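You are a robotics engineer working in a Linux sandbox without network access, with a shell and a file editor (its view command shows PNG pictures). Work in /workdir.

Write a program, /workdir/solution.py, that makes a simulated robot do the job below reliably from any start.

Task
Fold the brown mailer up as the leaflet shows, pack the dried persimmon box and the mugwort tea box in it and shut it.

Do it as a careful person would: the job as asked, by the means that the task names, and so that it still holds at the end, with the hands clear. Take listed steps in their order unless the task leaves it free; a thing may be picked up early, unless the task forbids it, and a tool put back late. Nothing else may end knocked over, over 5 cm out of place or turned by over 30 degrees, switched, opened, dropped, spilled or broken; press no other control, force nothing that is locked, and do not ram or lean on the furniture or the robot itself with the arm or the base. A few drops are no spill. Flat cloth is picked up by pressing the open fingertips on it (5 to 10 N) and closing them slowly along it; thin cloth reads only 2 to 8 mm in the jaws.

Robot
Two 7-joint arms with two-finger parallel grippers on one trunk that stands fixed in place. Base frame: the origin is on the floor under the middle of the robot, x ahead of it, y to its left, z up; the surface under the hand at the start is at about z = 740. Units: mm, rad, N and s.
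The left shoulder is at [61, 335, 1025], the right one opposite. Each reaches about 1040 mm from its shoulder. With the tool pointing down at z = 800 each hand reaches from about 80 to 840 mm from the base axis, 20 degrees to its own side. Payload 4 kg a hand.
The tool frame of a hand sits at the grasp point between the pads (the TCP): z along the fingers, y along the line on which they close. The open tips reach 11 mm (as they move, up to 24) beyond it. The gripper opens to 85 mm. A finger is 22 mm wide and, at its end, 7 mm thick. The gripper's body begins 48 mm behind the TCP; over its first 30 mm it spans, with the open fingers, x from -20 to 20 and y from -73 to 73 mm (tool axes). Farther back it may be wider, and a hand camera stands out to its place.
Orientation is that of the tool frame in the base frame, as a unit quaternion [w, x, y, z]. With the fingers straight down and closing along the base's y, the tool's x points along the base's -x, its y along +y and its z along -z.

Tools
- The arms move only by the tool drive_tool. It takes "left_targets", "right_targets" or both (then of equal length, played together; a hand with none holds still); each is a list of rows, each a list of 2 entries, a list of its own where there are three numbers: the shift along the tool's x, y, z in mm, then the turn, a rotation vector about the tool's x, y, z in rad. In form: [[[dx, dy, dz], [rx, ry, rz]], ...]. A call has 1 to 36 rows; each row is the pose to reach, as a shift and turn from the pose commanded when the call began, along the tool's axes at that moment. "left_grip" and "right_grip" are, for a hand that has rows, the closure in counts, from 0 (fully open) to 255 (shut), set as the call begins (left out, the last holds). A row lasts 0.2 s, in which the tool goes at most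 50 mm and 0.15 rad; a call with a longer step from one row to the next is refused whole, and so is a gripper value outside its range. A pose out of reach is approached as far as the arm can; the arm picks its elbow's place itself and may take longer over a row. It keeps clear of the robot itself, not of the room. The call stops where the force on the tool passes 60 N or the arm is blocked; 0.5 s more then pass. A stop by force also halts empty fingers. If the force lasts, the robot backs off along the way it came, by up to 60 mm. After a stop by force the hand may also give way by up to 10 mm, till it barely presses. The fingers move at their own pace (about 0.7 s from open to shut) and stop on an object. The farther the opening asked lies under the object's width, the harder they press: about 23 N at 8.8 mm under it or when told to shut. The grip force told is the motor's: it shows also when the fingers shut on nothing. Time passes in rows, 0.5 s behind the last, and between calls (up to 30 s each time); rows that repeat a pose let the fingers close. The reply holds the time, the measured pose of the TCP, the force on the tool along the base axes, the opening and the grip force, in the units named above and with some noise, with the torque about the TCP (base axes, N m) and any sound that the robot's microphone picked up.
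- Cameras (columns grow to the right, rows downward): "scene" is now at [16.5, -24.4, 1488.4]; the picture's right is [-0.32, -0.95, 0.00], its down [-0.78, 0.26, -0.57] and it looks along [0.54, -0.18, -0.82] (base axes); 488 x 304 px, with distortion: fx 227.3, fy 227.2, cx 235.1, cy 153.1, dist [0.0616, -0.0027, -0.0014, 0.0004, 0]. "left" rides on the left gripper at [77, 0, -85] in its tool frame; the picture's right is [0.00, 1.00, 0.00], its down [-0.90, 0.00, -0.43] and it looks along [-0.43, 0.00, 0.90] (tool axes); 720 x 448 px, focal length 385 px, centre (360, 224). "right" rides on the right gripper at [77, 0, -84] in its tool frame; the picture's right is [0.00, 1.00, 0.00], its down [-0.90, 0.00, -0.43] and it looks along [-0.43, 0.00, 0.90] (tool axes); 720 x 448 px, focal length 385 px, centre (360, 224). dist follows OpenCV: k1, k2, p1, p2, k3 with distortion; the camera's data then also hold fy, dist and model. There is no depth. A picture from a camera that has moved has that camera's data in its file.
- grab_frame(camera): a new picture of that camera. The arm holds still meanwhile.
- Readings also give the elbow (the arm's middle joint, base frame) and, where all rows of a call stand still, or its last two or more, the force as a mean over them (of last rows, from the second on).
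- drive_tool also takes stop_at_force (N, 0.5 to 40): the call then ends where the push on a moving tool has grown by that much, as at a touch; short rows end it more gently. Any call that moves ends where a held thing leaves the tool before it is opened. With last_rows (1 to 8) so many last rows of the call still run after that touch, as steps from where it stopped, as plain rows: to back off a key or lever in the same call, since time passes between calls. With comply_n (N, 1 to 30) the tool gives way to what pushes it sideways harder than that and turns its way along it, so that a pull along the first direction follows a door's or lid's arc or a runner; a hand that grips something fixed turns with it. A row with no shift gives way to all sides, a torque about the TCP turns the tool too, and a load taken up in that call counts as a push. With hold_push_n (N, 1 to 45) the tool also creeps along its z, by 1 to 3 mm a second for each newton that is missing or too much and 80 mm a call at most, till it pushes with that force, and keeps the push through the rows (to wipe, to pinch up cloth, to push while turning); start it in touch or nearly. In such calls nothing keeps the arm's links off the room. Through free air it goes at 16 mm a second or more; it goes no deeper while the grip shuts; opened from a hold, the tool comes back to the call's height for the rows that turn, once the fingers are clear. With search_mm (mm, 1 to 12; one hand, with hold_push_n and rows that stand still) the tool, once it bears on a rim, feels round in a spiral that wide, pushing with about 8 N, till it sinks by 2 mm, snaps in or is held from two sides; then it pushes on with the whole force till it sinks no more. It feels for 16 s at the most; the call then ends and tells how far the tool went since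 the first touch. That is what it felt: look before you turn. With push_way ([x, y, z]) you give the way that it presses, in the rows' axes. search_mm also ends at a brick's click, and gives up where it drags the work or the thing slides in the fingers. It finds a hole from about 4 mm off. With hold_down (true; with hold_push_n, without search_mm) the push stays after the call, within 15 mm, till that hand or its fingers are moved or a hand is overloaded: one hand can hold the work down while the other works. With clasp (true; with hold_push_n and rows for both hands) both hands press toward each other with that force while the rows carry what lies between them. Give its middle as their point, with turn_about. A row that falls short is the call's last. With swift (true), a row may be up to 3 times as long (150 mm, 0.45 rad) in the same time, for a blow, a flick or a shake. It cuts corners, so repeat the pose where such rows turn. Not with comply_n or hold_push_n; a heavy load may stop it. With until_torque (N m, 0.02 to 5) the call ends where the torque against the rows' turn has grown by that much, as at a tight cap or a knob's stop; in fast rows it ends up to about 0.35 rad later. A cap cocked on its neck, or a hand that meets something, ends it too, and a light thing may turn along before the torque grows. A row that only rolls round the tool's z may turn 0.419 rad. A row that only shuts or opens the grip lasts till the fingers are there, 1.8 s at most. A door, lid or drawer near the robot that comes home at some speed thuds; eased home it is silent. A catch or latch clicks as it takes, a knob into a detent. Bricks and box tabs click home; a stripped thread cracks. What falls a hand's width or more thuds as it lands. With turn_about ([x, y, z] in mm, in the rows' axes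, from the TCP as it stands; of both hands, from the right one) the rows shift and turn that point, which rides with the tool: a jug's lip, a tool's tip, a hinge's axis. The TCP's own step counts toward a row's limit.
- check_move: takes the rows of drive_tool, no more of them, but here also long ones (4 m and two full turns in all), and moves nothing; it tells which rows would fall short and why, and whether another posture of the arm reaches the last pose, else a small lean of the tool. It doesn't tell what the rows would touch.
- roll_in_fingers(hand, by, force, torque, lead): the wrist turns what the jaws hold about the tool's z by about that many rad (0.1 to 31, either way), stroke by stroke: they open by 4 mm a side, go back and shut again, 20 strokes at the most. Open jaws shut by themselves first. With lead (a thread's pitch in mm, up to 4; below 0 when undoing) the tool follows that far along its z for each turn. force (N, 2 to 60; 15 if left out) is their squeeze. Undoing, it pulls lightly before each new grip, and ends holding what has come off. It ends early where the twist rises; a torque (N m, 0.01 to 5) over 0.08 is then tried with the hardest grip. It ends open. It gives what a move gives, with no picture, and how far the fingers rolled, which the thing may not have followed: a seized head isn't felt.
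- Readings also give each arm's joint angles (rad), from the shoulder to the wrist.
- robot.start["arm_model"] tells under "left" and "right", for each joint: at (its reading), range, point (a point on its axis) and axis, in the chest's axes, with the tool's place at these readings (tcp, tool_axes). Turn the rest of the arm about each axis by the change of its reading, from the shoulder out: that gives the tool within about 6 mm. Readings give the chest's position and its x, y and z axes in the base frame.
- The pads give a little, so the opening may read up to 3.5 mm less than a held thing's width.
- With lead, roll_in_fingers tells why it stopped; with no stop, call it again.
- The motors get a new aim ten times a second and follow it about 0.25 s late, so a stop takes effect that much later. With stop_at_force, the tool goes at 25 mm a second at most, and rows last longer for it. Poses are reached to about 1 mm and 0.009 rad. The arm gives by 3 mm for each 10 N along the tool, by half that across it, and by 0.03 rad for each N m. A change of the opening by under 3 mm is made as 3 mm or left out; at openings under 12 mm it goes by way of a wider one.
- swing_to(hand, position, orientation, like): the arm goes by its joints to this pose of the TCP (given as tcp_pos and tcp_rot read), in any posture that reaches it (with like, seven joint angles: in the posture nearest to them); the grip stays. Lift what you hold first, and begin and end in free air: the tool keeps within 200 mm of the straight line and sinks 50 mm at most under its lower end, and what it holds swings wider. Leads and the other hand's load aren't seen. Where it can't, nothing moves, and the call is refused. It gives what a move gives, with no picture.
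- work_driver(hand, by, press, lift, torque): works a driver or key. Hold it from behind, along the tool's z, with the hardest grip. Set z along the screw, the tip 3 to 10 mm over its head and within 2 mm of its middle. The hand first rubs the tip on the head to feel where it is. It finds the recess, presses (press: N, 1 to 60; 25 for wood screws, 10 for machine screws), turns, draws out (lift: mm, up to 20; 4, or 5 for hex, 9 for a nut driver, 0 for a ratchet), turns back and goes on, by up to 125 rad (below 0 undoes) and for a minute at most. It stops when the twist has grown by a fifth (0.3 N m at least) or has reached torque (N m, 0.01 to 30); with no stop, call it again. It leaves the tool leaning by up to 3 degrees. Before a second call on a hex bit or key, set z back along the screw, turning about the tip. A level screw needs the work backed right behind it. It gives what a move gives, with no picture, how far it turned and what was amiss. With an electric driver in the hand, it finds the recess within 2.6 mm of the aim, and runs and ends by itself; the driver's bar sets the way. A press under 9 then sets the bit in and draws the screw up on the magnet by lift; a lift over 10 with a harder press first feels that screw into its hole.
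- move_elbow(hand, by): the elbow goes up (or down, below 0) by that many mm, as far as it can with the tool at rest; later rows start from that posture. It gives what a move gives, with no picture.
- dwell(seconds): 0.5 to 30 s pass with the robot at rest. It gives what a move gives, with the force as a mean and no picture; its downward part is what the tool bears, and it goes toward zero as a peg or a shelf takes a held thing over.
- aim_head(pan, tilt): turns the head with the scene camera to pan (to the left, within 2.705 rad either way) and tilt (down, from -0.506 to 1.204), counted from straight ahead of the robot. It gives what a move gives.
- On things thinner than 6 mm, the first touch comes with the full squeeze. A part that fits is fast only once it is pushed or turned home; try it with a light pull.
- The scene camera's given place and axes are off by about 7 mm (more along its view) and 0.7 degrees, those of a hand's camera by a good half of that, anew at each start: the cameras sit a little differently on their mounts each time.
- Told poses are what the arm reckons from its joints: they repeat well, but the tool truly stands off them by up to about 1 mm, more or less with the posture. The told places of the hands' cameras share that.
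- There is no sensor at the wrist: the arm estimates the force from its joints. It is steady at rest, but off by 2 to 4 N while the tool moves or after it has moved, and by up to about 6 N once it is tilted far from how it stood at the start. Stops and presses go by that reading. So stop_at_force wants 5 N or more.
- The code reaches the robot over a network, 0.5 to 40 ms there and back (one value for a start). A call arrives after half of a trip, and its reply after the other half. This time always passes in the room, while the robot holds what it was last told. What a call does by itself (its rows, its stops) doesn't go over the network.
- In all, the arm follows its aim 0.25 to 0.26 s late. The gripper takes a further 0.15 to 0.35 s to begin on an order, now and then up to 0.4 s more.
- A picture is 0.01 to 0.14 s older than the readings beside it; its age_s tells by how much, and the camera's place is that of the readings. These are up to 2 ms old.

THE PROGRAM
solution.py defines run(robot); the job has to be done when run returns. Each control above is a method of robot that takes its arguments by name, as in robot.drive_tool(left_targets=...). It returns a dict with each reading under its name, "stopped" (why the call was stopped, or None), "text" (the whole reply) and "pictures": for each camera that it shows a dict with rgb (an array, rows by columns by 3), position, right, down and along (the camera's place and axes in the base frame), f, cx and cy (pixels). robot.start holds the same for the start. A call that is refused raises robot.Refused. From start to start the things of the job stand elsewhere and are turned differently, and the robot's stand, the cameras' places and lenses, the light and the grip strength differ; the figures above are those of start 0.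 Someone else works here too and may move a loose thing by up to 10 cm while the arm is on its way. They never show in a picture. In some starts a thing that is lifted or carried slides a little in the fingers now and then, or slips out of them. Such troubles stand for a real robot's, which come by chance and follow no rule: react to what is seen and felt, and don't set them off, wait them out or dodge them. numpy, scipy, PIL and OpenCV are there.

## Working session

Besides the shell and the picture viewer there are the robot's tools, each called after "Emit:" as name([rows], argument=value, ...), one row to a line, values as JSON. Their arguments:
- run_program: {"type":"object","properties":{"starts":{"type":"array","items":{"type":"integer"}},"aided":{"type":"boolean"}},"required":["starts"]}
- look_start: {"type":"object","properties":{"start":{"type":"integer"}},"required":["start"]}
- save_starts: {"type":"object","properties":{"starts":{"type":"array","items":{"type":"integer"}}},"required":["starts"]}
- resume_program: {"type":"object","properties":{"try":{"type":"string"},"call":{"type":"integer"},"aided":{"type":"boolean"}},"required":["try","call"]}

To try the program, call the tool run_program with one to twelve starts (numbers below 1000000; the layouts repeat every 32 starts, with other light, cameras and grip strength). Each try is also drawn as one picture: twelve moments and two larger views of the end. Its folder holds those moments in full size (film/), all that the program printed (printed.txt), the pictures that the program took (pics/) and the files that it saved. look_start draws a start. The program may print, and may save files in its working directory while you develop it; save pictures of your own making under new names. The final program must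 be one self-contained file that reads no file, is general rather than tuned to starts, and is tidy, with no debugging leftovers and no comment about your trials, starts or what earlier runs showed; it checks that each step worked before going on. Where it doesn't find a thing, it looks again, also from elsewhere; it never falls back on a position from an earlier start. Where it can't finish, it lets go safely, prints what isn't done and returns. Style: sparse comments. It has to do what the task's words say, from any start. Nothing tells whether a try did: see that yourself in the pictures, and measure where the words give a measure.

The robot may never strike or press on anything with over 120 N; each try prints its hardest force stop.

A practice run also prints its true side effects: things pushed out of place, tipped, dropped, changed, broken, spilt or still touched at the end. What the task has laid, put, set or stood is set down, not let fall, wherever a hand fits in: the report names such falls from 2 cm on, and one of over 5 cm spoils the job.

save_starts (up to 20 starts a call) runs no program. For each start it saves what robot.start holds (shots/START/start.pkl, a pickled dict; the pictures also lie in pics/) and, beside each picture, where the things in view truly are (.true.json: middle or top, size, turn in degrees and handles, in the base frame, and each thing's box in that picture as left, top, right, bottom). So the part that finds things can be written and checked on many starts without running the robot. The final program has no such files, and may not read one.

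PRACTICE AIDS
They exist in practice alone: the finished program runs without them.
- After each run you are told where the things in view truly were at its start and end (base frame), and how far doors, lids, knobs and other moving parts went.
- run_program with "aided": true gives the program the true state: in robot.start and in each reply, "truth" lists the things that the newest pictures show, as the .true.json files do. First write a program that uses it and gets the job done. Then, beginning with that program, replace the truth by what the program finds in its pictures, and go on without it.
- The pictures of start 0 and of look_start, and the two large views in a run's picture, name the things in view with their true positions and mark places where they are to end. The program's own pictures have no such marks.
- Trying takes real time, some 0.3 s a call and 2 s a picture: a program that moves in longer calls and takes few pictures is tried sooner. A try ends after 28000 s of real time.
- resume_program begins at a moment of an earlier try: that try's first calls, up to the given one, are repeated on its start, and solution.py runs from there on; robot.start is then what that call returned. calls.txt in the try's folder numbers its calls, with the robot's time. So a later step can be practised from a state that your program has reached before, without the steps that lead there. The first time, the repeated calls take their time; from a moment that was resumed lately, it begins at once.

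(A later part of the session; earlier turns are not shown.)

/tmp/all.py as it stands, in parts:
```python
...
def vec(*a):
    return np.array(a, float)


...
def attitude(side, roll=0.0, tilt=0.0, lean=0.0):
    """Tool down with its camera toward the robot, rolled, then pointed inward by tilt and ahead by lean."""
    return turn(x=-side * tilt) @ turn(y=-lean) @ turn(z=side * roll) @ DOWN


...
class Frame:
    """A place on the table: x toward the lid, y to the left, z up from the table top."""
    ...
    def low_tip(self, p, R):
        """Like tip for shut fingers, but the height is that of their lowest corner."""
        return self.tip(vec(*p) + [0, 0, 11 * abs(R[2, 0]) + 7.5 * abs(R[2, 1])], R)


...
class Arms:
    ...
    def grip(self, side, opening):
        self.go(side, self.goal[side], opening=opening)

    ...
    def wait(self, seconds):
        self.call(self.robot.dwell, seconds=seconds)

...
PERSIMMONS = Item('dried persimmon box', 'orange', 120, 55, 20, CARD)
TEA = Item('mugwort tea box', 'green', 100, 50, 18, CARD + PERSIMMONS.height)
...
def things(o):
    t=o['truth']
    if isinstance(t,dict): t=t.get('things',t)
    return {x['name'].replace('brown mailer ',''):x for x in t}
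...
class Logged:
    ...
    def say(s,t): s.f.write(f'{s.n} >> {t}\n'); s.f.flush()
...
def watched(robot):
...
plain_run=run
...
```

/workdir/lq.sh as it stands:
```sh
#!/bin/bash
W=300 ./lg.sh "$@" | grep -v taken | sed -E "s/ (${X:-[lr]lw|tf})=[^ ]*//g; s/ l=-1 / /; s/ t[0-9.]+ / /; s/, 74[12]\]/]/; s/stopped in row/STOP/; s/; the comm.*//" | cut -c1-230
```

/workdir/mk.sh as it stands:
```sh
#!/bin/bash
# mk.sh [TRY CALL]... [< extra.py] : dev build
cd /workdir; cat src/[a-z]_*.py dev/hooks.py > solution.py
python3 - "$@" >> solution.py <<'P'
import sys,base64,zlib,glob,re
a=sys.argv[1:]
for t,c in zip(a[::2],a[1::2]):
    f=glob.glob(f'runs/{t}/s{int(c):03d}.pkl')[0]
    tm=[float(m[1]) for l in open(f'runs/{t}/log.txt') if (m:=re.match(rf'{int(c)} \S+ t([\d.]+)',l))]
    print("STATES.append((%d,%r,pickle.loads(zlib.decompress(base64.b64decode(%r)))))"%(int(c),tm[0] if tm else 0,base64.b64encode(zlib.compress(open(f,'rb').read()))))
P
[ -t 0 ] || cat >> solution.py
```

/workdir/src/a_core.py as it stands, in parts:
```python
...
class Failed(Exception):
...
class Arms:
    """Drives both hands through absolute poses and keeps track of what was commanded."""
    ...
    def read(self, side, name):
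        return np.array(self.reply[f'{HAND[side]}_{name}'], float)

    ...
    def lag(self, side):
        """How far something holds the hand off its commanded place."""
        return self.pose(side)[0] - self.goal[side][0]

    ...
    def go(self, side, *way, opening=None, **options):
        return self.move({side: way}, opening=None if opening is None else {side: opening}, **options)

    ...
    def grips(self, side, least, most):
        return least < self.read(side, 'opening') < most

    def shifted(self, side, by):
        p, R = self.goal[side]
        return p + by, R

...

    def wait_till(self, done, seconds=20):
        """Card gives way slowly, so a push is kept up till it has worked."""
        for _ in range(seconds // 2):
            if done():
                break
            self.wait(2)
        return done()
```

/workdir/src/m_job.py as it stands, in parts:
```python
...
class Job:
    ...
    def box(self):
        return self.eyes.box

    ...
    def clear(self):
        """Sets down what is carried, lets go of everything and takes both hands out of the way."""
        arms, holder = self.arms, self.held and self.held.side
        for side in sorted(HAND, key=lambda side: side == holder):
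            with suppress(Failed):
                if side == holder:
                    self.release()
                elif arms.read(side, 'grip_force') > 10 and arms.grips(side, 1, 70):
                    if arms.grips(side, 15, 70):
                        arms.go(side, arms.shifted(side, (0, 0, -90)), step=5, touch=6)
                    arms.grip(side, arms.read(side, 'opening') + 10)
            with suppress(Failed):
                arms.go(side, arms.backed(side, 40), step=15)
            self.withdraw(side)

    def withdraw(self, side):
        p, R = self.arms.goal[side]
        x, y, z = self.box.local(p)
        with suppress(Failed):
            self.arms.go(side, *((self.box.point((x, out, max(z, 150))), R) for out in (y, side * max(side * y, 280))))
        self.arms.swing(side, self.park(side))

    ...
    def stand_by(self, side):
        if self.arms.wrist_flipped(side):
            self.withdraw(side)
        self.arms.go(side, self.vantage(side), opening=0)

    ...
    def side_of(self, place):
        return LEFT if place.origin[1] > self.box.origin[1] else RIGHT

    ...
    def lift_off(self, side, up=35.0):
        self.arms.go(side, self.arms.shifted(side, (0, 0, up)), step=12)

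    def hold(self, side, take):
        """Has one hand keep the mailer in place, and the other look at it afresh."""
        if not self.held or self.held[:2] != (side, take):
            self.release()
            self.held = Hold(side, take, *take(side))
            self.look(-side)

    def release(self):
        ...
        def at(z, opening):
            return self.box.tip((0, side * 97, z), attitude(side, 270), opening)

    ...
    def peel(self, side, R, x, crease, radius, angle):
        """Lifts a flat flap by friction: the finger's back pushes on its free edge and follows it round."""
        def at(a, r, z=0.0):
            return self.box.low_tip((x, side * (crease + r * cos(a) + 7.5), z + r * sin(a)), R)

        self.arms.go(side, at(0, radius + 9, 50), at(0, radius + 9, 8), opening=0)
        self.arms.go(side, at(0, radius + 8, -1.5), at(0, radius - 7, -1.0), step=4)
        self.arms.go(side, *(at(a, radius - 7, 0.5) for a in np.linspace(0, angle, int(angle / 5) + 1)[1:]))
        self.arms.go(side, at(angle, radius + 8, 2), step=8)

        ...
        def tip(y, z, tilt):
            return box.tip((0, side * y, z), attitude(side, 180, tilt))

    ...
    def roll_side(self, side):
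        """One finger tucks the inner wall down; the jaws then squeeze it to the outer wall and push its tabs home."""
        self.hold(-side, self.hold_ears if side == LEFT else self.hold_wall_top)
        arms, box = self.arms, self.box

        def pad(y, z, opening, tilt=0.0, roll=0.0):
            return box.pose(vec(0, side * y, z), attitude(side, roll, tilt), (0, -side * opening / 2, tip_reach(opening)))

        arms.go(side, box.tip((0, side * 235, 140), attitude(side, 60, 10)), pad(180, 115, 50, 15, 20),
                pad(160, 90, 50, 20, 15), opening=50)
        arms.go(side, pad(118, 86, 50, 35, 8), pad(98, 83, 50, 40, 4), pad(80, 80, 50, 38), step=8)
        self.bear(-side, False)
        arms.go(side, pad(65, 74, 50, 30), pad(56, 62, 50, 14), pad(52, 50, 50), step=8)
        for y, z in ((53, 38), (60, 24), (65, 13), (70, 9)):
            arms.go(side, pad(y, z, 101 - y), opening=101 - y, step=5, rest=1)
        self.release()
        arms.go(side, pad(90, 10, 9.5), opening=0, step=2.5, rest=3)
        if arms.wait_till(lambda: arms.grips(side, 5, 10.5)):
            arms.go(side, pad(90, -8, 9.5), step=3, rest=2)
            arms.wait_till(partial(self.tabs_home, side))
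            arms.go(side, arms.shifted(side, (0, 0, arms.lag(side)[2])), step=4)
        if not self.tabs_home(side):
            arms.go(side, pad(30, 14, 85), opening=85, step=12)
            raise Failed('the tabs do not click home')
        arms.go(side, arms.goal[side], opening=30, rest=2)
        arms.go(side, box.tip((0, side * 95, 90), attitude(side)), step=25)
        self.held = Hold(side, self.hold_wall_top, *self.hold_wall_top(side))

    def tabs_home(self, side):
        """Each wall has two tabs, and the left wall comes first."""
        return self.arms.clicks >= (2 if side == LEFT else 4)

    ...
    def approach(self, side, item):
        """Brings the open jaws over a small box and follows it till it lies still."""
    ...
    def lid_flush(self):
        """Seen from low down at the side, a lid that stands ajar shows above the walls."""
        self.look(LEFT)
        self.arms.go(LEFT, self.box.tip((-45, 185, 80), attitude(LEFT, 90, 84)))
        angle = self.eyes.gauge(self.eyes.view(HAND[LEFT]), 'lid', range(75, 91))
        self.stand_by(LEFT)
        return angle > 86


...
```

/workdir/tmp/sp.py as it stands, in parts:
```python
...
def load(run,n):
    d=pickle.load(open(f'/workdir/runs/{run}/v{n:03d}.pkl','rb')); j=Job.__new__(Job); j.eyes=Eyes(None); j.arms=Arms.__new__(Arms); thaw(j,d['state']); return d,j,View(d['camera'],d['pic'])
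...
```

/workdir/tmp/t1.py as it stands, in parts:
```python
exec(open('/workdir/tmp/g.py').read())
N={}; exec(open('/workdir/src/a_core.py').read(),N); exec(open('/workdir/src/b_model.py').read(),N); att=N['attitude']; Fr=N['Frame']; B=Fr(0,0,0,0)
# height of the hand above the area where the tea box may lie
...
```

```bash
cd /workdir && python3 - <<'P'
s=open('src/m_job.py').read()
old=s[s.index("        self.release()\n        arms.go(side, pad(90, 10, 9.5)"):s.index("        arms.go(side, arms.goal[side], opening=30, rest=2)")]
new='''        self.release()
        for _ in range(5):
            arms.go(side, pad(90, 10, 9.5), opening=0, step=2.5, rest=3)
            if arms.wait_till(lambda: arms.grips(side, 5, 10.5)):
                arms.go(side, pad(90, -8, 9.5), step=3, rest=2)
                arms.wait_till(partial(self.tabs_home, side))
                arms.go(side, arms.shifted(side, (0, 0, arms.lag(side)[2])), step=4)
            if self.tabs_home(side):
                break
            arms.go(side, arms.goal[side], opening=14, rest=2)
            arms.go(side, pad(87.5, 11, 14), step=4)
        else:
            arms.go(side, pad(30, 14, 85), opening=85, step=12)
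            raise Failed('the tabs do not click home')
'''
s=s.replace(old,new)
s=s.replace("at(0, radius + 8, -1.5), at(0, radius - 7, -1.0), step=4","at(0, radius + 8, -2.2), at(0, radius - 7, -1.8), step=4")
s=s.replace("return angle > 86","return angle > 84")
open('src/m_job.py','w').write(s)
s=open('src/a_core.py').read()
s=s.replace("def wait_till(self, done, seconds=20):","def wait_till(self, done, seconds=12):")
open('src/a_core.py','w').write(s)
P
grep STEP runs/064_start36/log.txt | tr '\n' ';'
cat > run1.py <<'P'
def stop(*a): raise SystemExit
Job.raise_side=stop
def run(robot):
    try: plain_run(watched(robot))
    except SystemExit: pass
Arms.wait_till.__defaults__=(4,)
P
./mk.sh 064_start36 129 < run1.py
```

```text
0 >> STEP 0 find the things;13 >> STEP 1 bring the blank to the table's edge;25 >> STEP 2 raise the back wall;48 >> STEP 3 raise the front wall;61 >> STEP 4 fold the right ears in;75 >> STEP 5 fold the left ears in;97 >> STEP 6 raise the left wall;109 >> STEP 7 crease the left wall;129 >> STEP 8 lock the left wall;159 >> STEP 9 raise the right wall;171 >> STEP 10 crease the right wall;179 >> STEP 11 lock the right wall;201 >> STEP 12 pack the dried persimmon box;226 >> STEP 13 pack the mugwort tea box;251 >> STEP 14 fold the tuck flap;261 >> STEP 15 fold the right wing;271 >> STEP 16 fold the left wing;292 >> STEP 17 shut the lid;312 >> STEP 18 press the lid home;
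```

Emit:
resume_program(try="064_start36", call=129, aided=true)

```text
start 36: the program ran to its end; ended at 371 s after 22 calls; force stops 0; side effects: parcel left roll is still touched; picture: runs/065_start36/film.png
truly, at the start (base frame, mm): brown mailer middle [569.0, -169.0, 741.0], turned -45.0 degrees; dried persimmon box middle [643.0, 215.0, 750.0], turned -99.0 degrees; brown mailer inside top [572.0, -166.0, 743.0], turned -45.0 degrees; mugwort tea box middle [680.0, -475.0, 749.0], turned -90.0 degrees; brown mailer left inner wall middle [428.0, -28.0, 741.0], turned to 0.0 degrees (shut 90.0, open 0.0); brown mailer left wall top middle [452.0, -52.0, 741.0], turned to 0.0 degrees (shut 90.0, open 0.0); brown mailer left back ear middle [546.0, -20.0, 741.0], turned to 0.0 degrees (shut 90.0, open 0.0); brown mailer left outer wall middle [477.0, -77.0, 741.0], turned to -0.0 degrees (shut 90.0, open 0.0); brown mailer left lid wing middle [618.0, 37.0, 741.0], turned to 0.0 degrees (shut 90.0, open 0.0); brown mailer left front ear middle [420.0, -146.0, 741.0], turned to -0.0 degrees (shut 90.0, open 0.0); brown mailer back wall middle [633.0, -104.0, 741.0], turned to -0.0 degrees (shut 90.0, open 0.0); brown mailer lid middle [696.0, -41.0, 741.0], turned to -0.0 degrees (shut 90.0, open 0.0); brown mailer front wall middle [505.0, -233.0, 741.0], turned to 0.0 degrees (shut 90.0, open 0.0); brown mailer right front ear middle [592.0, -317.0, 741.0], turned to -0.0 degrees (shut 90.0, open 0.0); brown mailer tuck flap middle [756.0, 19.0, 741.0], turned to -0.0 degrees (shut 90.0, open 0.0); brown mailer right outer wall middle [661.0, -260.0, 741.0], turned to -0.0 degrees (shut 90.0, open 0.0)
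truly, at the end (base frame, mm): brown mailer middle [516.0, -35.0, 741.0], turned -87.0 degrees; dried persimmon box middle [643.0, 215.0, 750.0], turned -99.0 degrees; brown mailer inside top [520.0, -35.0, 743.0], turned -87.0 degrees; mugwort tea box middle [680.0, -475.0, 749.0], turned -90.0 degrees; brown mailer left wall top middle [511.0, 59.0, 804.0], turned to 94.1 degrees (shut 90.0, open 0.0); brown mailer left inner wall middle [512.0, 56.0, 773.0], turned to 86.3 degrees (shut 90.0, open 0.0); brown mailer left outer wall middle [511.0, 63.0, 773.0], turned to 90.4 degrees (shut 90.0, open 0.0); brown mailer left front ear middle [477.0, 58.0, 773.0], turned to 90.0 degrees (shut 90.0, open 0.0); brown mailer left back ear middle [545.0, 61.0, 773.0], turned to 90.0 degrees (shut 90.0, open 0.0); brown mailer left lid wing middle [583.0, 78.0, 861.0], turned to 0.2 degrees (shut 90.0, open 0.0); brown mailer lid middle [588.0, -32.0, 861.0], turned to -8.5 degrees (shut 90.0, open 0.0); brown mailer front wall middle [455.0, -38.0, 773.0], turned to 87.6 degrees (shut 90.0, open 0.0); brown mailer back wall middle [576.0, -32.0, 773.0], turned to 87.6 degrees (shut 90.0, open 0.0); brown mailer tuck flap middle [604.0, -31.0, 945.0], turned to 0.1 degrees (shut 90.0, open 0.0); brown mailer right lid wing middle [593.0, -142.0, 862.0], turned to 0.2 degrees (shut 90.0, open 0.0); brown mailer right front ear middle [486.0, -131.0, 773.0], turned to 90.5 degrees (shut 90.0, open 0.0)
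truly, parts that move: brown mailer left inner wall turns from 90 (shut) to 0 (open) degrees: 0 at the start, 0 to 109 on the way, 86.3 at the end; brown mailer left wall top turns from 90 (shut) to 0 (open) degrees: 0 at the start, -0.2 to 98.8 on the way, 94.1 at the end; brown mailer left back ear turns from 90 (shut) to 0 (open) degrees: 0 at the start, -3 to 149.4 on the way, 90 at the end; brown mailer left outer wall turns from 90 (shut) to 0 (open) degrees: -0 at the start, -0.1 to 90.4 on the way, 90.4 at the end; brown mailer left lid wing turns from 90 (shut) to 0 (open) degrees: 0 at the start, 0 to 0.2 on the way, 0.2 at the end; brown mailer left front ear turns from 90 (shut) to 0 (open) degrees: -0 at the start, -0 to 158.8 on the way, 90 at the end; brown mailer back wall turns from 90 (shut) to 0 (open) degrees: -0 at the start, -0 to 136.3 on the way, 87.6 at the end; brown mailer lid turns from 90 (shut) to 0 (open) degrees: -0 at the start, -20.9 to -0 on the way, -8.5 at the end
```

```bash
cd /workdir && grep -E 'roll_side' runs/065_start36/log.txt | sed -E 's/ ##.*//; s/ (bw|fw|l|[lr][fb]e|[lr]lw)=[^ ]*//g; s/ t[0-9.]+//' | cut -c1-200
```

```text
130 roll_side:971 L[-7.3 182.5 82.1] F[1 -1 0] o50/0 liw=21 low=51 lwt=56 M[515, -36, 741] 2 0 
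131 roll_side:973 L[-0.2 99.4 65.4] F[2 -1 0] o50/0 liw=22 low=68 lwt=67 M[515, -36, 741] 2 0 
133 roll_side:975 L[-0.7 76.9 49.9] F[2 -2 1] o50/1 liw=28 low=86 lwt=85 M[515, -36, 741] 2 0 
134 roll_side:977 L[-0.9 77.3 37.5] F[2 -1 0] o47/0 liw=37 low=88 lwt=90 M[515, -36, 741] 2 0 
135 roll_side:977 L[-0.8 80.7 23.8] F[2 -2 1] o42/0 liw=45 low=89 lwt=98 M[515, -36, 741] 2 0 
136 roll_side:977 L[-0.7 83.4 12.5] F[2 -2 -1] o37/1 liw=56 low=89 lwt=98 M[515, -36, 741] 2 0 
137 roll_side:977 L[-1.1 86.4 8.6] F[2 -3 0] o31/1 liw=62 low=89 lwt=98 M[515, -36, 741] 2 0 
141 roll_side:980 L[-0.8 95.8 10.0] F[0 0 1] o9/41 liw=109 low=90 lwt=71 M[515, -35, 742] 3 0 
142 roll_side:982 L[-0.4 95.5 9.6] F[-6 6 33] o9/41 liw=106 low=90 lwt=74 M[516, -35, 741] 3 0 
143 roll_side:983 L[-0.0 95.1 9.1] F[-6 5 32] o9/41 R[-30.8 -205.1 194.5] F[0 0 0] o0/35 liw=100 low=90 lwt=80 M[516, -35, 741] 3 0 heard: click, click
144 roll_side:984 L[-0.5 95.5 9.1] F[2 -1 1] o9/41 liw=100 low=90 lwt=80 M[516, -35, 742] 3 0 
145 roll_side:992 L[-1.3 95.6 9.3] F[1 0 -2] o30/0 liw=99 low=90 lwt=80 M[516, -35, 741] 3 0 
146 roll_side:993 L[-1.2 95.6 90.0] F[2 -1 -2] o30/0 liw=99 low=90 lwt=80 M[516, -35, 741] 3 0 
```

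```bash
cd /workdir && sed -i 's/opening=0, step=2.5, rest=3)/opening=0, step=2.5, rest=8)/' src/m_job.py && cat > run1.py <<'P'
_go=Arms.go; weak={1:2,-1:2}
def go(a,side,*way,opening=None,**o):
    if o.get('step')==2.5 and weak[side]:
        weak[side]-=1
        p,R=way[-1]
        return _go(a,side,(p-vec(0,0,9),R),opening=opening,**o)
    return _go(a,side,*way,opening=opening,**o)
Arms.go=go
def stop(*a): raise SystemExit
Job.raise_side=stop
def run(robot):
    try: plain_run(watched(robot))
    except SystemExit: pass
Arms.wait_till.__defaults__=(4,)
P
./mk.sh 064_start36 129 < run1.py
```

```text
(no output)
```

Emit:
resume_program(try="064_start36", call=129, aided=true)

```text
start 36: the program ran to its end; ended at 382 s after 28 calls; force stops 0; side effects: parcel left roll is still touched; picture: runs/066_start36/film.png
truly, at the start (base frame, mm): brown mailer middle [569.0, -169.0, 741.0], turned -45.0 degrees; dried persimmon box middle [643.0, 215.0, 750.0], turned -99.0 degrees; brown mailer inside top [572.0, -166.0, 743.0], turned -45.0 degrees; mugwort tea box middle [680.0, -475.0, 749.0], turned -90.0 degrees; brown mailer left inner wall middle [428.0, -28.0, 741.0], turned to 0.0 degrees (shut 90.0, open 0.0); brown mailer left wall top middle [452.0, -52.0, 741.0], turned to 0.0 degrees (shut 90.0, open 0.0); brown mailer left back ear middle [546.0, -20.0, 741.0], turned to 0.0 degrees (shut 90.0, open 0.0); brown mailer left outer wall middle [477.0, -77.0, 741.0], turned to -0.0 degrees (shut 90.0, open 0.0); brown mailer left lid wing middle [618.0, 37.0, 741.0], turned to 0.0 degrees (shut 90.0, open 0.0); brown mailer left front ear middle [420.0, -146.0, 741.0], turned to -0.0 degrees (shut 90.0, open 0.0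); brown mailer back wall middle [633.0, -104.0, 741.0], turned to -0.0 degrees (shut 90.0, open 0.0); brown mailer lid middle [696.0, -41.0, 741.0], turned to -0.0 degrees (shut 90.0, open 0.0); brown mailer front wall middle [505.0, -233.0, 741.0], turned to 0.0 degrees (shut 90.0, open 0.0); brown mailer right front ear middle [592.0, -317.0, 741.0], turned to -0.0 degrees (shut 90.0, open 0.0); brown mailer tuck flap middle [756.0, 19.0, 741.0], turned to -0.0 degrees (shut 90.0, open 0.0); brown mailer right outer wall middle [661.0, -260.0, 741.0], turned to -0.0 degrees (shut 90.0, open 0.0)
truly, at the end (base frame, mm): brown mailer middle [515.0, -36.0, 741.0], turned -88.0 degrees; dried persimmon box middle [643.0, 215.0, 750.0], turned -99.0 degrees; brown mailer inside top [519.0, -35.0, 743.0], turned -88.0 degrees; mugwort tea box middle [680.0, -475.0, 749.0], turned -90.0 degrees; brown mailer left wall top middle [511.0, 59.0, 804.0], turned to 94.0 degrees (shut 90.0, open 0.0); brown mailer left inner wall middle [511.0, 56.0, 773.0], turned to 86.4 degrees (shut 90.0, open 0.0); brown mailer left outer wall middle [511.0, 62.0, 773.0], turned to 90.4 degrees (shut 90.0, open 0.0); brown mailer left front ear middle [477.0, 58.0, 773.0], turned to 90.0 degrees (shut 90.0, open 0.0); brown mailer left back ear middle [545.0, 61.0, 773.0], turned to 90.0 degrees (shut 90.0, open 0.0); brown mailer left lid wing middle [583.0, 78.0, 862.0], turned to 0.2 degrees (shut 90.0, open 0.0); brown mailer lid middle [587.0, -33.0, 861.0], turned to -8.4 degrees (shut 90.0, open 0.0); brown mailer front wall middle [454.0, -38.0, 773.0], turned to 87.6 degrees (shut 90.0, open 0.0); brown mailer back wall middle [575.0, -33.0, 773.0], turned to 87.6 degrees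 (shut 90.0, open 0.0); brown mailer tuck flap middle [603.0, -32.0, 945.0], turned to 0.1 degrees (shut 90.0, open 0.0); brown mailer right lid wing middle [592.0, -143.0, 862.0], turned to 0.3 degrees (shut 90.0, open 0.0); brown mailer right front ear middle [484.0, -132.0, 773.0], turned to 90.2 degrees (shut 90.0, open 0.0)
truly, parts that move: brown mailer left inner wall turns from 90 (shut) to 0 (open) degrees: 0 at the start, 0 to 108.2 on the way, 86.4 at the end; brown mailer left wall top turns from 90 (shut) to 0 (open) degrees: 0 at the start, 0 to 98.3 on the way, 94 at the end; brown mailer left back ear turns from 90 (shut) to 0 (open) degrees: 0 at the start, 0 to 90 on the way, 90 at the end; brown mailer left outer wall turns from 90 (shut) to 0 (open) degrees: -0 at the start, -0 to 90.4 on the way, 90.4 at the end; brown mailer left lid wing turns from 90 (shut) to 0 (open) degrees: 0 at the start, 0 to 0.2 on the way, 0.2 at the end; brown mailer left front ear turns from 90 (shut) to 0 (open) degrees: -0 at the start, -0 to 90.8 on the way, 90 at the end; brown mailer back wall turns from 90 (shut) to 0 (open) degrees: -0 at the start, -0 to 92.3 on the way, 87.6 at the end; brown mailer lid turns from 90 (shut) to 0 (open) degrees: -0 at the start, -11.4 to -0 on the way, -8.4 at the end
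```

```bash
cd /workdir && grep -E 'roll_side|>>| go:' runs/066_start36/log.txt | sed -E 's/ ##.*//; s/ (bw|fw|l|[lr][fb]e|[lr]lw)=[^ ]*//g; s/ t[0-9.]+//' | cut -c1-200
```

```text
129 >> STEP 8 lock the left wall
130 roll_side:971 L[-7.7 182.3 81.6] F[0 -2 0] o50/0 liw=21 low=51 lwt=56 M[515, -36, 741] 2 0 
131 roll_side:973 L[-0.8 100.3 65.2] F[2 -1 0] o50/0 liw=22 low=68 lwt=67 M[515, -36, 741] 2 0 
133 roll_side:975 L[-1.2 77.3 49.9] F[2 -2 0] o50/1 liw=28 low=86 lwt=85 M[515, -36, 741] 2 0 
134 roll_side:977 L[-1.1 76.7 37.3] F[2 -2 0] o48/0 liw=34 low=88 lwt=92 M[515, -36, 741] 2 0 
135 roll_side:977 L[-0.9 80.6 23.9] F[3 -2 0] o42/1 liw=44 low=89 lwt=98 M[515, -36, 741] 2 0 
136 roll_side:977 L[-1.2 83.4 12.1] F[2 -3 -1] o36/1 liw=56 low=89 lwt=98 M[515, -36, 741] 2 0 
137 roll_side:977 L[-0.8 85.8 8.9] F[2 -3 0] o31/0 liw=62 low=89 lwt=98 M[515, -36, 741] 2 0 
141 roll_side:980 L[-0.1 94.1 5.2] F[1 -2 7] o9/41 liw=108 low=90 lwt=72 M[516, -36, 742] 2 0 
142 roll_side:982 L[0.1 94.1 5.0] F[-4 1 24] o9/42 liw=107 low=90 lwt=73 M[516, -36, 742] 2 0 
143 roll_side:983 L[0.4 94.2 4.9] F[-3 1 22] o9/42 R[-30.5 -205.3 195.0] F[0 0 1] o0/34 liw=104 low=90 lwt=76 M[516, -36, 742] 2 0 
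144 roll_side:983 L[0.6 94.1 4.7] F[-3 1 22] o9/41 R[-30.5 -205.3 195.0] F[0 0 1] o0/34 liw=102 low=90 lwt=78 M[516, -36, 742] 2 0 
145 roll_side:984 L[-0.5 95.1 4.6] F[2 -2 2] o9/42 liw=102 low=90 lwt=79 M[515, -35, 742] 2 0 
146 roll_side:987 L[-0.6 95.1 4.7] F[1 -1 -1] o14/0 liw=100 low=90 lwt=79 M[515, -34, 742] 2 0 
147 roll_side:988 L[-0.3 94.6 11.5] F[1 0 -1] o14/0 liw=100 low=90 lwt=79 M[515, -34, 742] 2 0 
148 roll_side:980 L[-0.1 94.3 9.7] F[-2 2 15] o9/43 liw=101 low=90 lwt=80 M[515, -36, 741] 2 0 
149 roll_side:982 L[0.0 94.2 9.5] F[-6 4 31] o9/43 liw=100 low=90 lwt=81 M[515, -36, 742] 2 0 heard: click, click
150 roll_side:984 L[-0.2 94.9 9.7] F[2 0 0] o9/42 liw=100 low=90 lwt=81 M[515, -35, 742] 2 0 
151 roll_side:992 L[-0.4 94.9 10.4] F[2 0 -1] o30/0 liw=98 low=90 lwt=81 M[515, -35, 741] 2 0 
152 roll_side:993 L[-0.7 95.7 90.7] F[1 -2 0] o30/0 liw=98 low=90 lwt=81 M[515, -35, 741] 2 0 
157 >> track True err[-0.5, 1.0, -0.2] ba=88 fr=88 Lt=93 Li=87 Lo=91
157 >> STEP 9 raise the right wall
```

```bash
cd /workdir && ls shots | head -40 | tr '\n' ' '; python3 - <<'P'
import json,glob
for s in range(32):
    f=glob.glob(f'shots/{s}/**/*scene*.true.json',recursive=True)
    if not f: print(s,None); continue
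    t=json.load(open(f[0])); t=t.get('things',t) if isinstance(t,dict) else t
    print(s,[ (x['name'][:7],x['centre'][:2]) for x in t if x['name'] in('brown mailer','dried persimmon box','mugwort tea box')])
P
```

```text
0 1 10 11 12 13 14 15 16 17 18 19 2 20 21 22 23 24 25 26 27 28 29 3 30 31 4 5 6 7 8 9 0 [('brown m', [563.0, -145.0]), ('dried p', [677.0, 229.0]), ('mugwort', [677.0, -423.0])]
1 [('brown m', [608.0, 72.0]), ('dried p', [676.0, 381.0]), ('mugwort', [678.0, -265.0])]
2 [('brown m', [534.0, -104.0]), ('dried p', [680.0, 245.0]), ('mugwort', [680.0, -425.0])]
3 [('brown m', [618.0, -201.0]), ('dried p', [730.0, 195.0]), ('mugwort', [730.0, -475.0])]
4 [('brown m', [569.0, -169.0]), ('dried p', [643.0, 215.0]), ('mugwort', [680.0, -475.0])]
5 [('brown m', [561.0, 10.0]), ('dried p', [649.0, 379.0]), ('mugwort', [677.0, -316.0])]
6 [('brown m', [598.0, -186.0]), ('dried p', [730.0, 195.0]), ('mugwort', [730.0, -475.0])]
7 [('brown m', [552.0, 25.0]), ('dried p', [680.0, 295.0]), ('mugwort', [680.0, -375.0])]
8 [('brown m', [622.0, -70.0]), ('dried p', [680.0, 295.0]), ('mugwort', [680.0, -375.0])]
9 [('brown m', [579.0, -48.0]), ('dried p', [648.0, 324.0]), ('mugwort', [680.0, -375.0])]
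10 [('brown m', [559.0, -21.0]), ('dried p', [647.0, 331.0]), ('mugwort', [676.0, -372.0])]
11 [('brown m', [606.0, -101.0]), ('dried p', [730.0, 245.0]), ('mugwort', [730.0, -425.0])]
12 [('brown m', [559.0, -45.0]), ('dried p', [678.0, 280.0]), ('mugwort', [679.0, -375.0])]
13 [('brown m', [582.0, -53.0]), ('dried p', [680.0, 295.0]), ('mugwort', [677.0, -338.0])]
14 [('brown m', [610.0, -60.0]), ('dried p', [730.0, 345.0]), ('mugwort', [730.0, -325.0])]
15 [('brown m', [574.0, -31.0]), ('dried p', [680.0, 245.0]), ('mugwort', [680.0, -425.0])]
16 [('brown m', [595.0, -3.0]), ('dried p', [725.0, 272.0]), ('mugwort', [730.0, -375.0])]
17 [('brown m', [544.0, -140.0]), ('dried p', [680.0, 195.0]), ('mugwort', [680.0, -475.0])]
18 [('brown m', [564.0, -23.0]), ('dried p', [645.0, 326.0]), ('mugwort', [678.0, -372.0])]
19 [('brown m', [540.0, -86.0]), ('dried p', [680.0, 295.0]), ('mugwort', [677.0, -364.0])]
20 [('brown m', [618.0, 30.0]), ('dried p', [725.0, 336.0]), ('mugwort', [730.0, -325.0])]
21 [('brown m', [586.0, -184.0]), ('dried p', [730.0, 195.0]), ('mugwort', [730.0, -475.0])]
22 [('brown m', [555.0, -88.0]), ('dried p', [680.0, 295.0]), ('mugwort', [680.0, -375.0])]
23 [('brown m', [568.0, -170.0]), ('dried p', [680.0, 195.0]), ('mugwort', [680.0, -475.0])]
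24 [('brown m', [565.0, -83.0]), ('dried p', [644.0, 328.0]), ('mugwort', [676.0, -358.0])]
25 [('brown m', [602.0, 36.0]), ('dried p', [680.0, 395.0]), ('mugwort', [677.0, -261.0])]
26 [('brown m', [600.0, -165.0]), ('dried p', [730.0, 228.0]), ('mugwort', [730.0, -425.0])]
27 [('brown m', [607.0, -15.0]), ('dried p', [703.0, 323.0]), ('mugwort', [730.0, -375.0])]
28 [('brown m', [545.0, -153.0]), ('dried p', [680.0, 245.0]), ('mugwort', [680.0, -425.0])]
29 [('brown m', [594.0, -39.0]), ('dried p', [641.0, 375.0]), ('mugwort', [680.0, -325.0])]
30 [('brown m', [568.0, -63.0]), ('dried p', [648.0, 320.0]), ('mugwort', [676.0, -355.0])]
31 [('brown m', [612.0, -33.0]), ('dried p', [680.0, 295.0]), ('mugwort', [680.0, -375.0])]
```

```bash
cd /workdir && cat > run2.py <<'P'
# rehearsal: own drops and far boxes
PLAN={(568,-170):('a','d'),(565,-83):('b','e'),(602,36):('c','f'),(600,-165):('far','far'),(607,-15):('far','g'),(545,-153):('d','h'),
      (594,-39):('h','far'),(568,-63):('far','c'),(612,-33):('g','b'),(563,-145):('e','a'),(534,-104):('f','a'),(598,-186):('c','far')}
plan={}; now={}
_pack,_go=Job.pack,Arms.go
def pack(j,item):
    now.update(job=j,item=item)
    if plan.get(item)=='far':
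        plan.pop(item); side=j.side_of(j.places[item]); j.hold(-side,j.hold_wall); a=j.arms
        p=j.approach(side,item); x,y,_=p.origin; R=attitude(side,270,lean=28); here,there=Frame(x,y,0),Frame(x+97,y,0)
        a.go(side,here.low_tip((0,0,70),R),opening=0); a.go(side,here.low_tip((0,0,item.height+15),R))
        a.go(side,here.low_tip((0,0,item.height-5),R),there.low_tip((0,0,item.height-5),R),step=7)
        j.lift_off(side); a.go(side,here.low_tip((0,0,120),R)); j.stand_by(side); a.robot.say('PUSHED AWAY')
    _pack(j,item)
def go(a,side,*way,**o):
    if o.get('carrying') and o.get('step')==30 and now['item'] in plan:
        k=plan.pop(now['item']); j=now['job']; item=now['item']; z=max(5.0,12.5-item.level)
        at=lambda y:j.box.tip((-8,side*y,z+76),attitude(side,270),item.width)
        way=dict(a=[a.goal[side]],b=way[:2],c=way[:3],d=way[:4],e=[*way[:4],at(135)],f=[*way[:4],at(95)],g=[*way[:4],at(55)],h=way[:5])[k]
        _go(a,side,*way,**o); a.grip(side,item.width+6); a.wait(1); a.grip(side,0); a.robot.say(f'DROPPED {k}'); print('dropped',item.name,k)
        raise Failed('own drop')
    return _go(a,side,*way,**o)
Job.pack,Arms.go=pack,go
def run(robot):
    c=things(robot.start)['brown mailer']['centre']
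    plan.update(zip((PERSIMMONS,TEA),PLAN[min(PLAN,key=lambda k:abs(k[0]-c[0])+abs(k[1]-c[1]))]))
    print(list(plan.values())); plain_run(watched(robot))
P
./mk.sh < run2.py && python3 -c "import solution"
```

```text
(no output)
```

Emit:
run_program(starts=[55,56,57,58,59,60,61,62,63,64,66,70], aided=true)

```text
start 55: the program ran to its end; ended at 911 s after 377 calls; force stops 0; side effects: none; picture: runs/067_start55/film.png
truly, at the start (base frame, mm): brown mailer middle [568.0, -170.0, 741.0], turned -110.0 degrees; dried persimmon box middle [680.0, 195.0, 750.0], turned -90.0 degrees; brown mailer inside top [572.0, -172.0, 743.0], turned -110.0 degrees; mugwort tea box middle [680.0, -475.0, 749.0], turned -90.0 degrees; brown mailer right front ear middle [443.0, -254.0, 741.0], turned to -0.0 degrees (shut 90.0, open 0.0); brown mailer right wall top middle [512.0, -325.0, 741.0], turned to 0.0 degrees (shut 90.0, open 0.0); brown mailer right outer wall middle [524.0, -293.0, 741.0], turned to -0.0 degrees (shut 90.0, open 0.0); brown mailer right inner wall middle [501.0, -358.0, 741.0], turned to 0.0 degrees (shut 90.0, open 0.0); brown mailer left inner wall middle [636.0, 17.0, 741.0], turned to 0.0 degrees (shut 90.0, open 0.0); brown mailer left front ear middle [525.0, -26.0, 741.0], turned to -0.0 degrees (shut 90.0, open 0.0); brown mailer left wall top middle [624.0, -15.0, 741.0], turned to 0.0 degrees (shut 90.0, open 0.0); brown mailer right back ear middle [611.0, -315.0, 741.0], turned to 0.0 degrees (shut 90.0, open 0.0); brown mailer front wall middle [483.0, -140.0, 741.0], turned to 0.0 degrees (shut 90.0, open 0.0); brown mailer left outer wall middle [612.0, -48.0, 741.0], turned to -0.0 degrees (shut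 90.0, open 0.0); brown mailer back wall middle [654.0, -201.0, 741.0], turned to -0.0 degrees (shut 90.0, open 0.0); brown mailer right lid wing middle [700.0, -335.0, 741.0], turned to 0.0 degrees (shut 90.0, open 0.0)
truly, at the end (base frame, mm): brown mailer left wall top middle [519.0, 43.0, 805.0], turned to 90.0 degrees (shut 90.0, open 0.0); brown mailer right wall top middle [530.0, -148.0, 804.0], turned to 90.5 degrees (shut 90.0, open 0.0); brown mailer left outer wall middle [519.0, 46.0, 773.0], turned to 89.6 degrees (shut 90.0, open 0.0); brown mailer right outer wall middle [530.0, -151.0, 773.0], turned to 89.6 degrees (shut 90.0, open 0.0); brown mailer left lid wing middle [520.0, 33.0, 780.0], turned to 94.1 degrees (shut 90.0, open 0.0); brown mailer right lid wing middle [530.0, -137.0, 780.0], turned to 94.6 degrees (shut 90.0, open 0.0); brown mailer left inner wall middle [520.0, 39.0, 774.0], turned to 89.4 degrees (shut 90.0, open 0.0); brown mailer right inner wall middle [530.0, -144.0, 773.0], turned to 88.9 degrees (shut 90.0, open 0.0); brown mailer lid middle [525.0, -52.0, 803.0], turned to 90.3 degrees (shut 90.0, open 0.0); brown mailer tuck flap middle [468.0, -56.0, 774.0], turned to 89.3 degrees (shut 90.0, open 0.0); brown mailer front wall middle [465.0, -56.0, 773.0], turned to 89.4 degrees (shut 90.0, open 0.0); brown mailer back wall middle [583.0, -49.0, 773.0], turned to 90.9 degrees (shut 90.0, open 0.0)
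truly, parts that move: brown mailer right front ear turns from 90 (shut) to 0 (open) degrees: -0 at the start, -0 to 156.4 on the way, 89.5 at the end; brown mailer right wall top turns from 90 (shut) to 0 (open) degrees: 0 at the start, -0.1 to 99 on the way, 90.5 at the end; brown mailer right outer wall turns from 90 (shut) to 0 (open) degrees: -0 at the start, -0.1 to 90.4 on the way, 89.6 at the end; brown mailer right inner wall turns from 90 (shut) to 0 (open) degrees: 0 at the start, 0 to 107.3 on the way, 88.9 at the end; brown mailer left inner wall turns from 90 (shut) to 0 (open) degrees: 0 at the start, 0 to 110.4 on the way, 89.4 at the end; brown mailer left front ear turns from 90 (shut) to 0 (open) degrees: -0 at the start, -0 to 152.9 on the way, 89.5 at the end; brown mailer left wall top turns from 90 (shut) to 0 (open) degrees: 0 at the start, -0.6 to 98.9 on the way, 90 at the end; brown mailer right back ear turns from 90 (shut) to 0 (open) degrees: 0 at the start, -0.1 to 153.3 on the way, 89.5 at the end
['a', 'd']
dropped dried persimmon box a
213 pack the dried persimmon box FAILED own drop
224 pack the dried persimmon box NOT DONE
dropped mugwort tea box d
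268 pack the mugwort tea box FAILED own drop
279 pack the mugwort tea box NOT DONE
The mailer is folded up, packed and shut.

start 56: the program ran to its end; ended at 924 s after 382 calls; force stops 0; side effects: none; picture: runs/067_start56/film.png
truly, at the start (base frame, mm): brown mailer middle [565.0, -83.0, 741.0], turned -106.0 degrees; dried persimmon box middle [644.0, 328.0, 750.0], turned -95.0 degrees; brown mailer inside top [569.0, -84.0, 743.0], turned -106.0 degrees; mugwort tea box middle [676.0, -358.0, 749.0], turned -93.0 degrees; brown mailer left front ear middle [512.0, 58.0, 741.0], turned to -0.0 degrees (shut 90.0, open 0.0); brown mailer front wall middle [478.0, -59.0, 741.0], turned to 0.0 degrees (shut 90.0, open 0.0); brown mailer left outer wall middle [600.0, 42.0, 741.0], turned to -0.0 degrees (shut 90.0, open 0.0); brown mailer left wall top middle [610.0, 76.0, 741.0], turned to 0.0 degrees (shut 90.0, open 0.0); brown mailer left inner wall middle [619.0, 109.0, 741.0], turned to 0.0 degrees (shut 90.0, open 0.0); brown mailer left back ear middle [684.0, 10.0, 741.0], turned to 0.0 degrees (shut 90.0, open 0.0); brown mailer right front ear middle [447.0, -176.0, 741.0], turned to -0.0 degrees (shut 90.0, open 0.0); brown mailer back wall middle [653.0, -108.0, 741.0], turned to -0.0 degrees (shut 90.0, open 0.0)
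truly, at the end (base frame, mm): brown mailer middle [522.0, 3.0, 741.0], turned -85.0 degrees; brown mailer right wall top middle [529.0, -92.0, 805.0], turned to 89.6 degrees (shut 90.0, open 0.0); brown mailer left wall top middle [514.0, 98.0, 805.0], turned to 89.6 degrees (shut 90.0, open 0.0); brown mailer right outer wall middle [529.0, -95.0, 773.0], turned to 89.6 degrees (shut 90.0, open 0.0); brown mailer left outer wall middle [514.0, 101.0, 773.0], turned to 89.6 degrees (shut 90.0, open 0.0); brown mailer right lid wing middle [529.0, -82.0, 780.0], turned to 93.9 degrees (shut 90.0, open 0.0); brown mailer left lid wing middle [515.0, 87.0, 780.0], turned to 95.8 degrees (shut 90.0, open 0.0); brown mailer right inner wall middle [529.0, -88.0, 774.0], turned to 89.8 degrees (shut 90.0, open 0.0); brown mailer left inner wall middle [514.0, 94.0, 774.0], turned to 89.7 degrees (shut 90.0, open 0.0); brown mailer lid middle [522.0, 3.0, 804.0], turned to 90.0 degrees (shut 90.0, open 0.0); brown mailer tuck flap middle [465.0, -2.0, 775.0], turned to 89.6 degrees (shut 90.0, open 0.0); brown mailer front wall middle [462.0, -2.0, 773.0], turned to 89.4 degrees (shut 90.0, open 0.0); brown mailer back wall middle [580.0, 7.0, 773.0], turned to 90.8 degrees (shut 90.0, open 0.0)
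truly, parts that move: brown mailer left front ear turns from 90 (shut) to 0 (open) degrees: -0 at the start, -0 to 155.6 on the way, 89.5 at the end; brown mailer front wall turns from 90 (shut) to 0 (open) degrees: 0 at the start, 0 to 130.7 on the way, 89.4 at the end; brown mailer left outer wall turns from 90 (shut) to 0 (open) degrees: -0 at the start, -0.1 to 90.4 on the way, 89.6 at the end; brown mailer left wall top turns from 90 (shut) to 0 (open) degrees: 0 at the start, -0.2 to 99 on the way, 89.6 at the end; brown mailer left inner wall turns from 90 (shut) to 0 (open) degrees: 0 at the start, 0 to 109.6 on the way, 89.7 at the end; brown mailer left back ear turns from 90 (shut) to 0 (open) degrees: 0 at the start, -0.8 to 150.6 on the way, 89.5 at the end; brown mailer right front ear turns from 90 (shut) to 0 (open) degrees: -0 at the start, -0 to 157.3 on the way, 89.5 at the end; brown mailer back wall turns from 90 (shut) to 0 (open) degrees: -0 at the start, -0 to 133.9 on the way, 90.8 at the end
['b', 'e']
dropped dried persimmon box b
218 pack the dried persimmon box FAILED own drop
229 pack the dried persimmon box NOT DONE
dropped mugwort tea box e
273 pack the mugwort tea box FAILED own drop
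284 pack the mugwort tea box NOT DONE
The mailer is folded up, packed and shut.

start 57: the program ran to its end; ended at 843 s after 390 calls; force stops 0; side effects: none; picture: runs/067_start57/film.png
truly, at the start (base frame, mm): brown mailer middle [602.0, 36.0, 741.0], turned -115.0 degrees; dried persimmon box middle [680.0, 395.0, 750.0], turned -90.0 degrees; brown mailer inside top [605.0, 34.0, 743.0], turned -115.0 degrees; mugwort tea box middle [677.0, -261.0, 749.0], turned -94.0 degrees; brown mailer left front ear middle [573.0, 184.0, 741.0], turned to -0.0 degrees (shut 90.0, open 0.0); brown mailer right inner wall middle [517.0, -144.0, 741.0], turned to 0.0 degrees (shut 90.0, open 0.0); brown mailer right wall top middle [532.0, -113.0, 741.0], turned to 0.0 degrees (shut 90.0, open 0.0); brown mailer front wall middle [520.0, 75.0, 741.0], turned to 0.0 degrees (shut 90.0, open 0.0); brown mailer right outer wall middle [546.0, -82.0, 741.0], turned to -0.0 degrees (shut 90.0, open 0.0); brown mailer left outer wall middle [657.0, 154.0, 741.0], turned to -0.0 degrees (shut 90.0, open 0.0); brown mailer left wall top middle [672.0, 185.0, 741.0], turned to 0.0 degrees (shut 90.0, open 0.0); brown mailer right back ear middle [631.0, -112.0, 741.0], turned to 0.0 degrees (shut 90.0, open 0.0); brown mailer left inner wall middle [687.0, 216.0, 741.0], turned to 0.0 degrees (shut 90.0, open 0.0); brown mailer right front ear middle [469.0, -36.0, 741.0], turned to -0.0 degrees (shut 90.0, open 0.0); brown mailer right lid wing middle [718.0, -141.0, 741.0], turned to 0.0 degrees (shut 90.0, open 0.0); brown mailer left back ear middle [734.0, 108.0, 741.0], turned to 0.0 degrees (shut 90.0, open 0.0)
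truly, at the end (base frame, mm): brown mailer middle [517.0, 35.0, 741.0], turned -88.0 degrees; dried persimmon box middle [518.0, 47.0, 753.0], turned -87.0 degrees; brown mailer inside top [521.0, 35.0, 743.0], turned -88.0 degrees; mugwort tea box middle [531.0, -43.0, 803.0], turned -87.0 degrees; brown mailer left lid wing middle [574.0, 147.0, 863.0], turned to 0.1 degrees (shut 90.0, open 0.0); brown mailer right lid wing middle [581.0, -73.0, 863.0], turned to 2.4 degrees (shut 90.0, open 0.0); brown mailer right wall top middle [520.0, -60.0, 804.0], turned to 90.7 degrees (shut 90.0, open 0.0); brown mailer left wall top middle [514.0, 130.0, 805.0], turned to 88.3 degrees (shut 90.0, open 0.0); brown mailer right outer wall middle [520.0, -64.0, 773.0], turned to 89.6 degrees (shut 90.0, open 0.0); brown mailer left outer wall middle [514.0, 133.0, 773.0], turned to 89.6 degrees (shut 90.0, open 0.0); brown mailer tuck flap middle [580.0, 37.0, 947.0], turned to 0.1 degrees (shut 90.0, open 0.0); brown mailer left inner wall middle [514.0, 126.0, 774.0], turned to 91.1 degrees (shut 90.0, open 0.0); brown mailer lid middle [578.0, 37.0, 862.0], turned to -1.2 degrees (shut 90.0, open 0.0); brown mailer back wall middle [576.0, 37.0, 773.0], turned to 89.6 degrees (shut 90.0, open 0.0); brown mailer front wall middle [458.0, 33.0, 773.0], turned to 89.6 degrees (shut 90.0, open 0.0)
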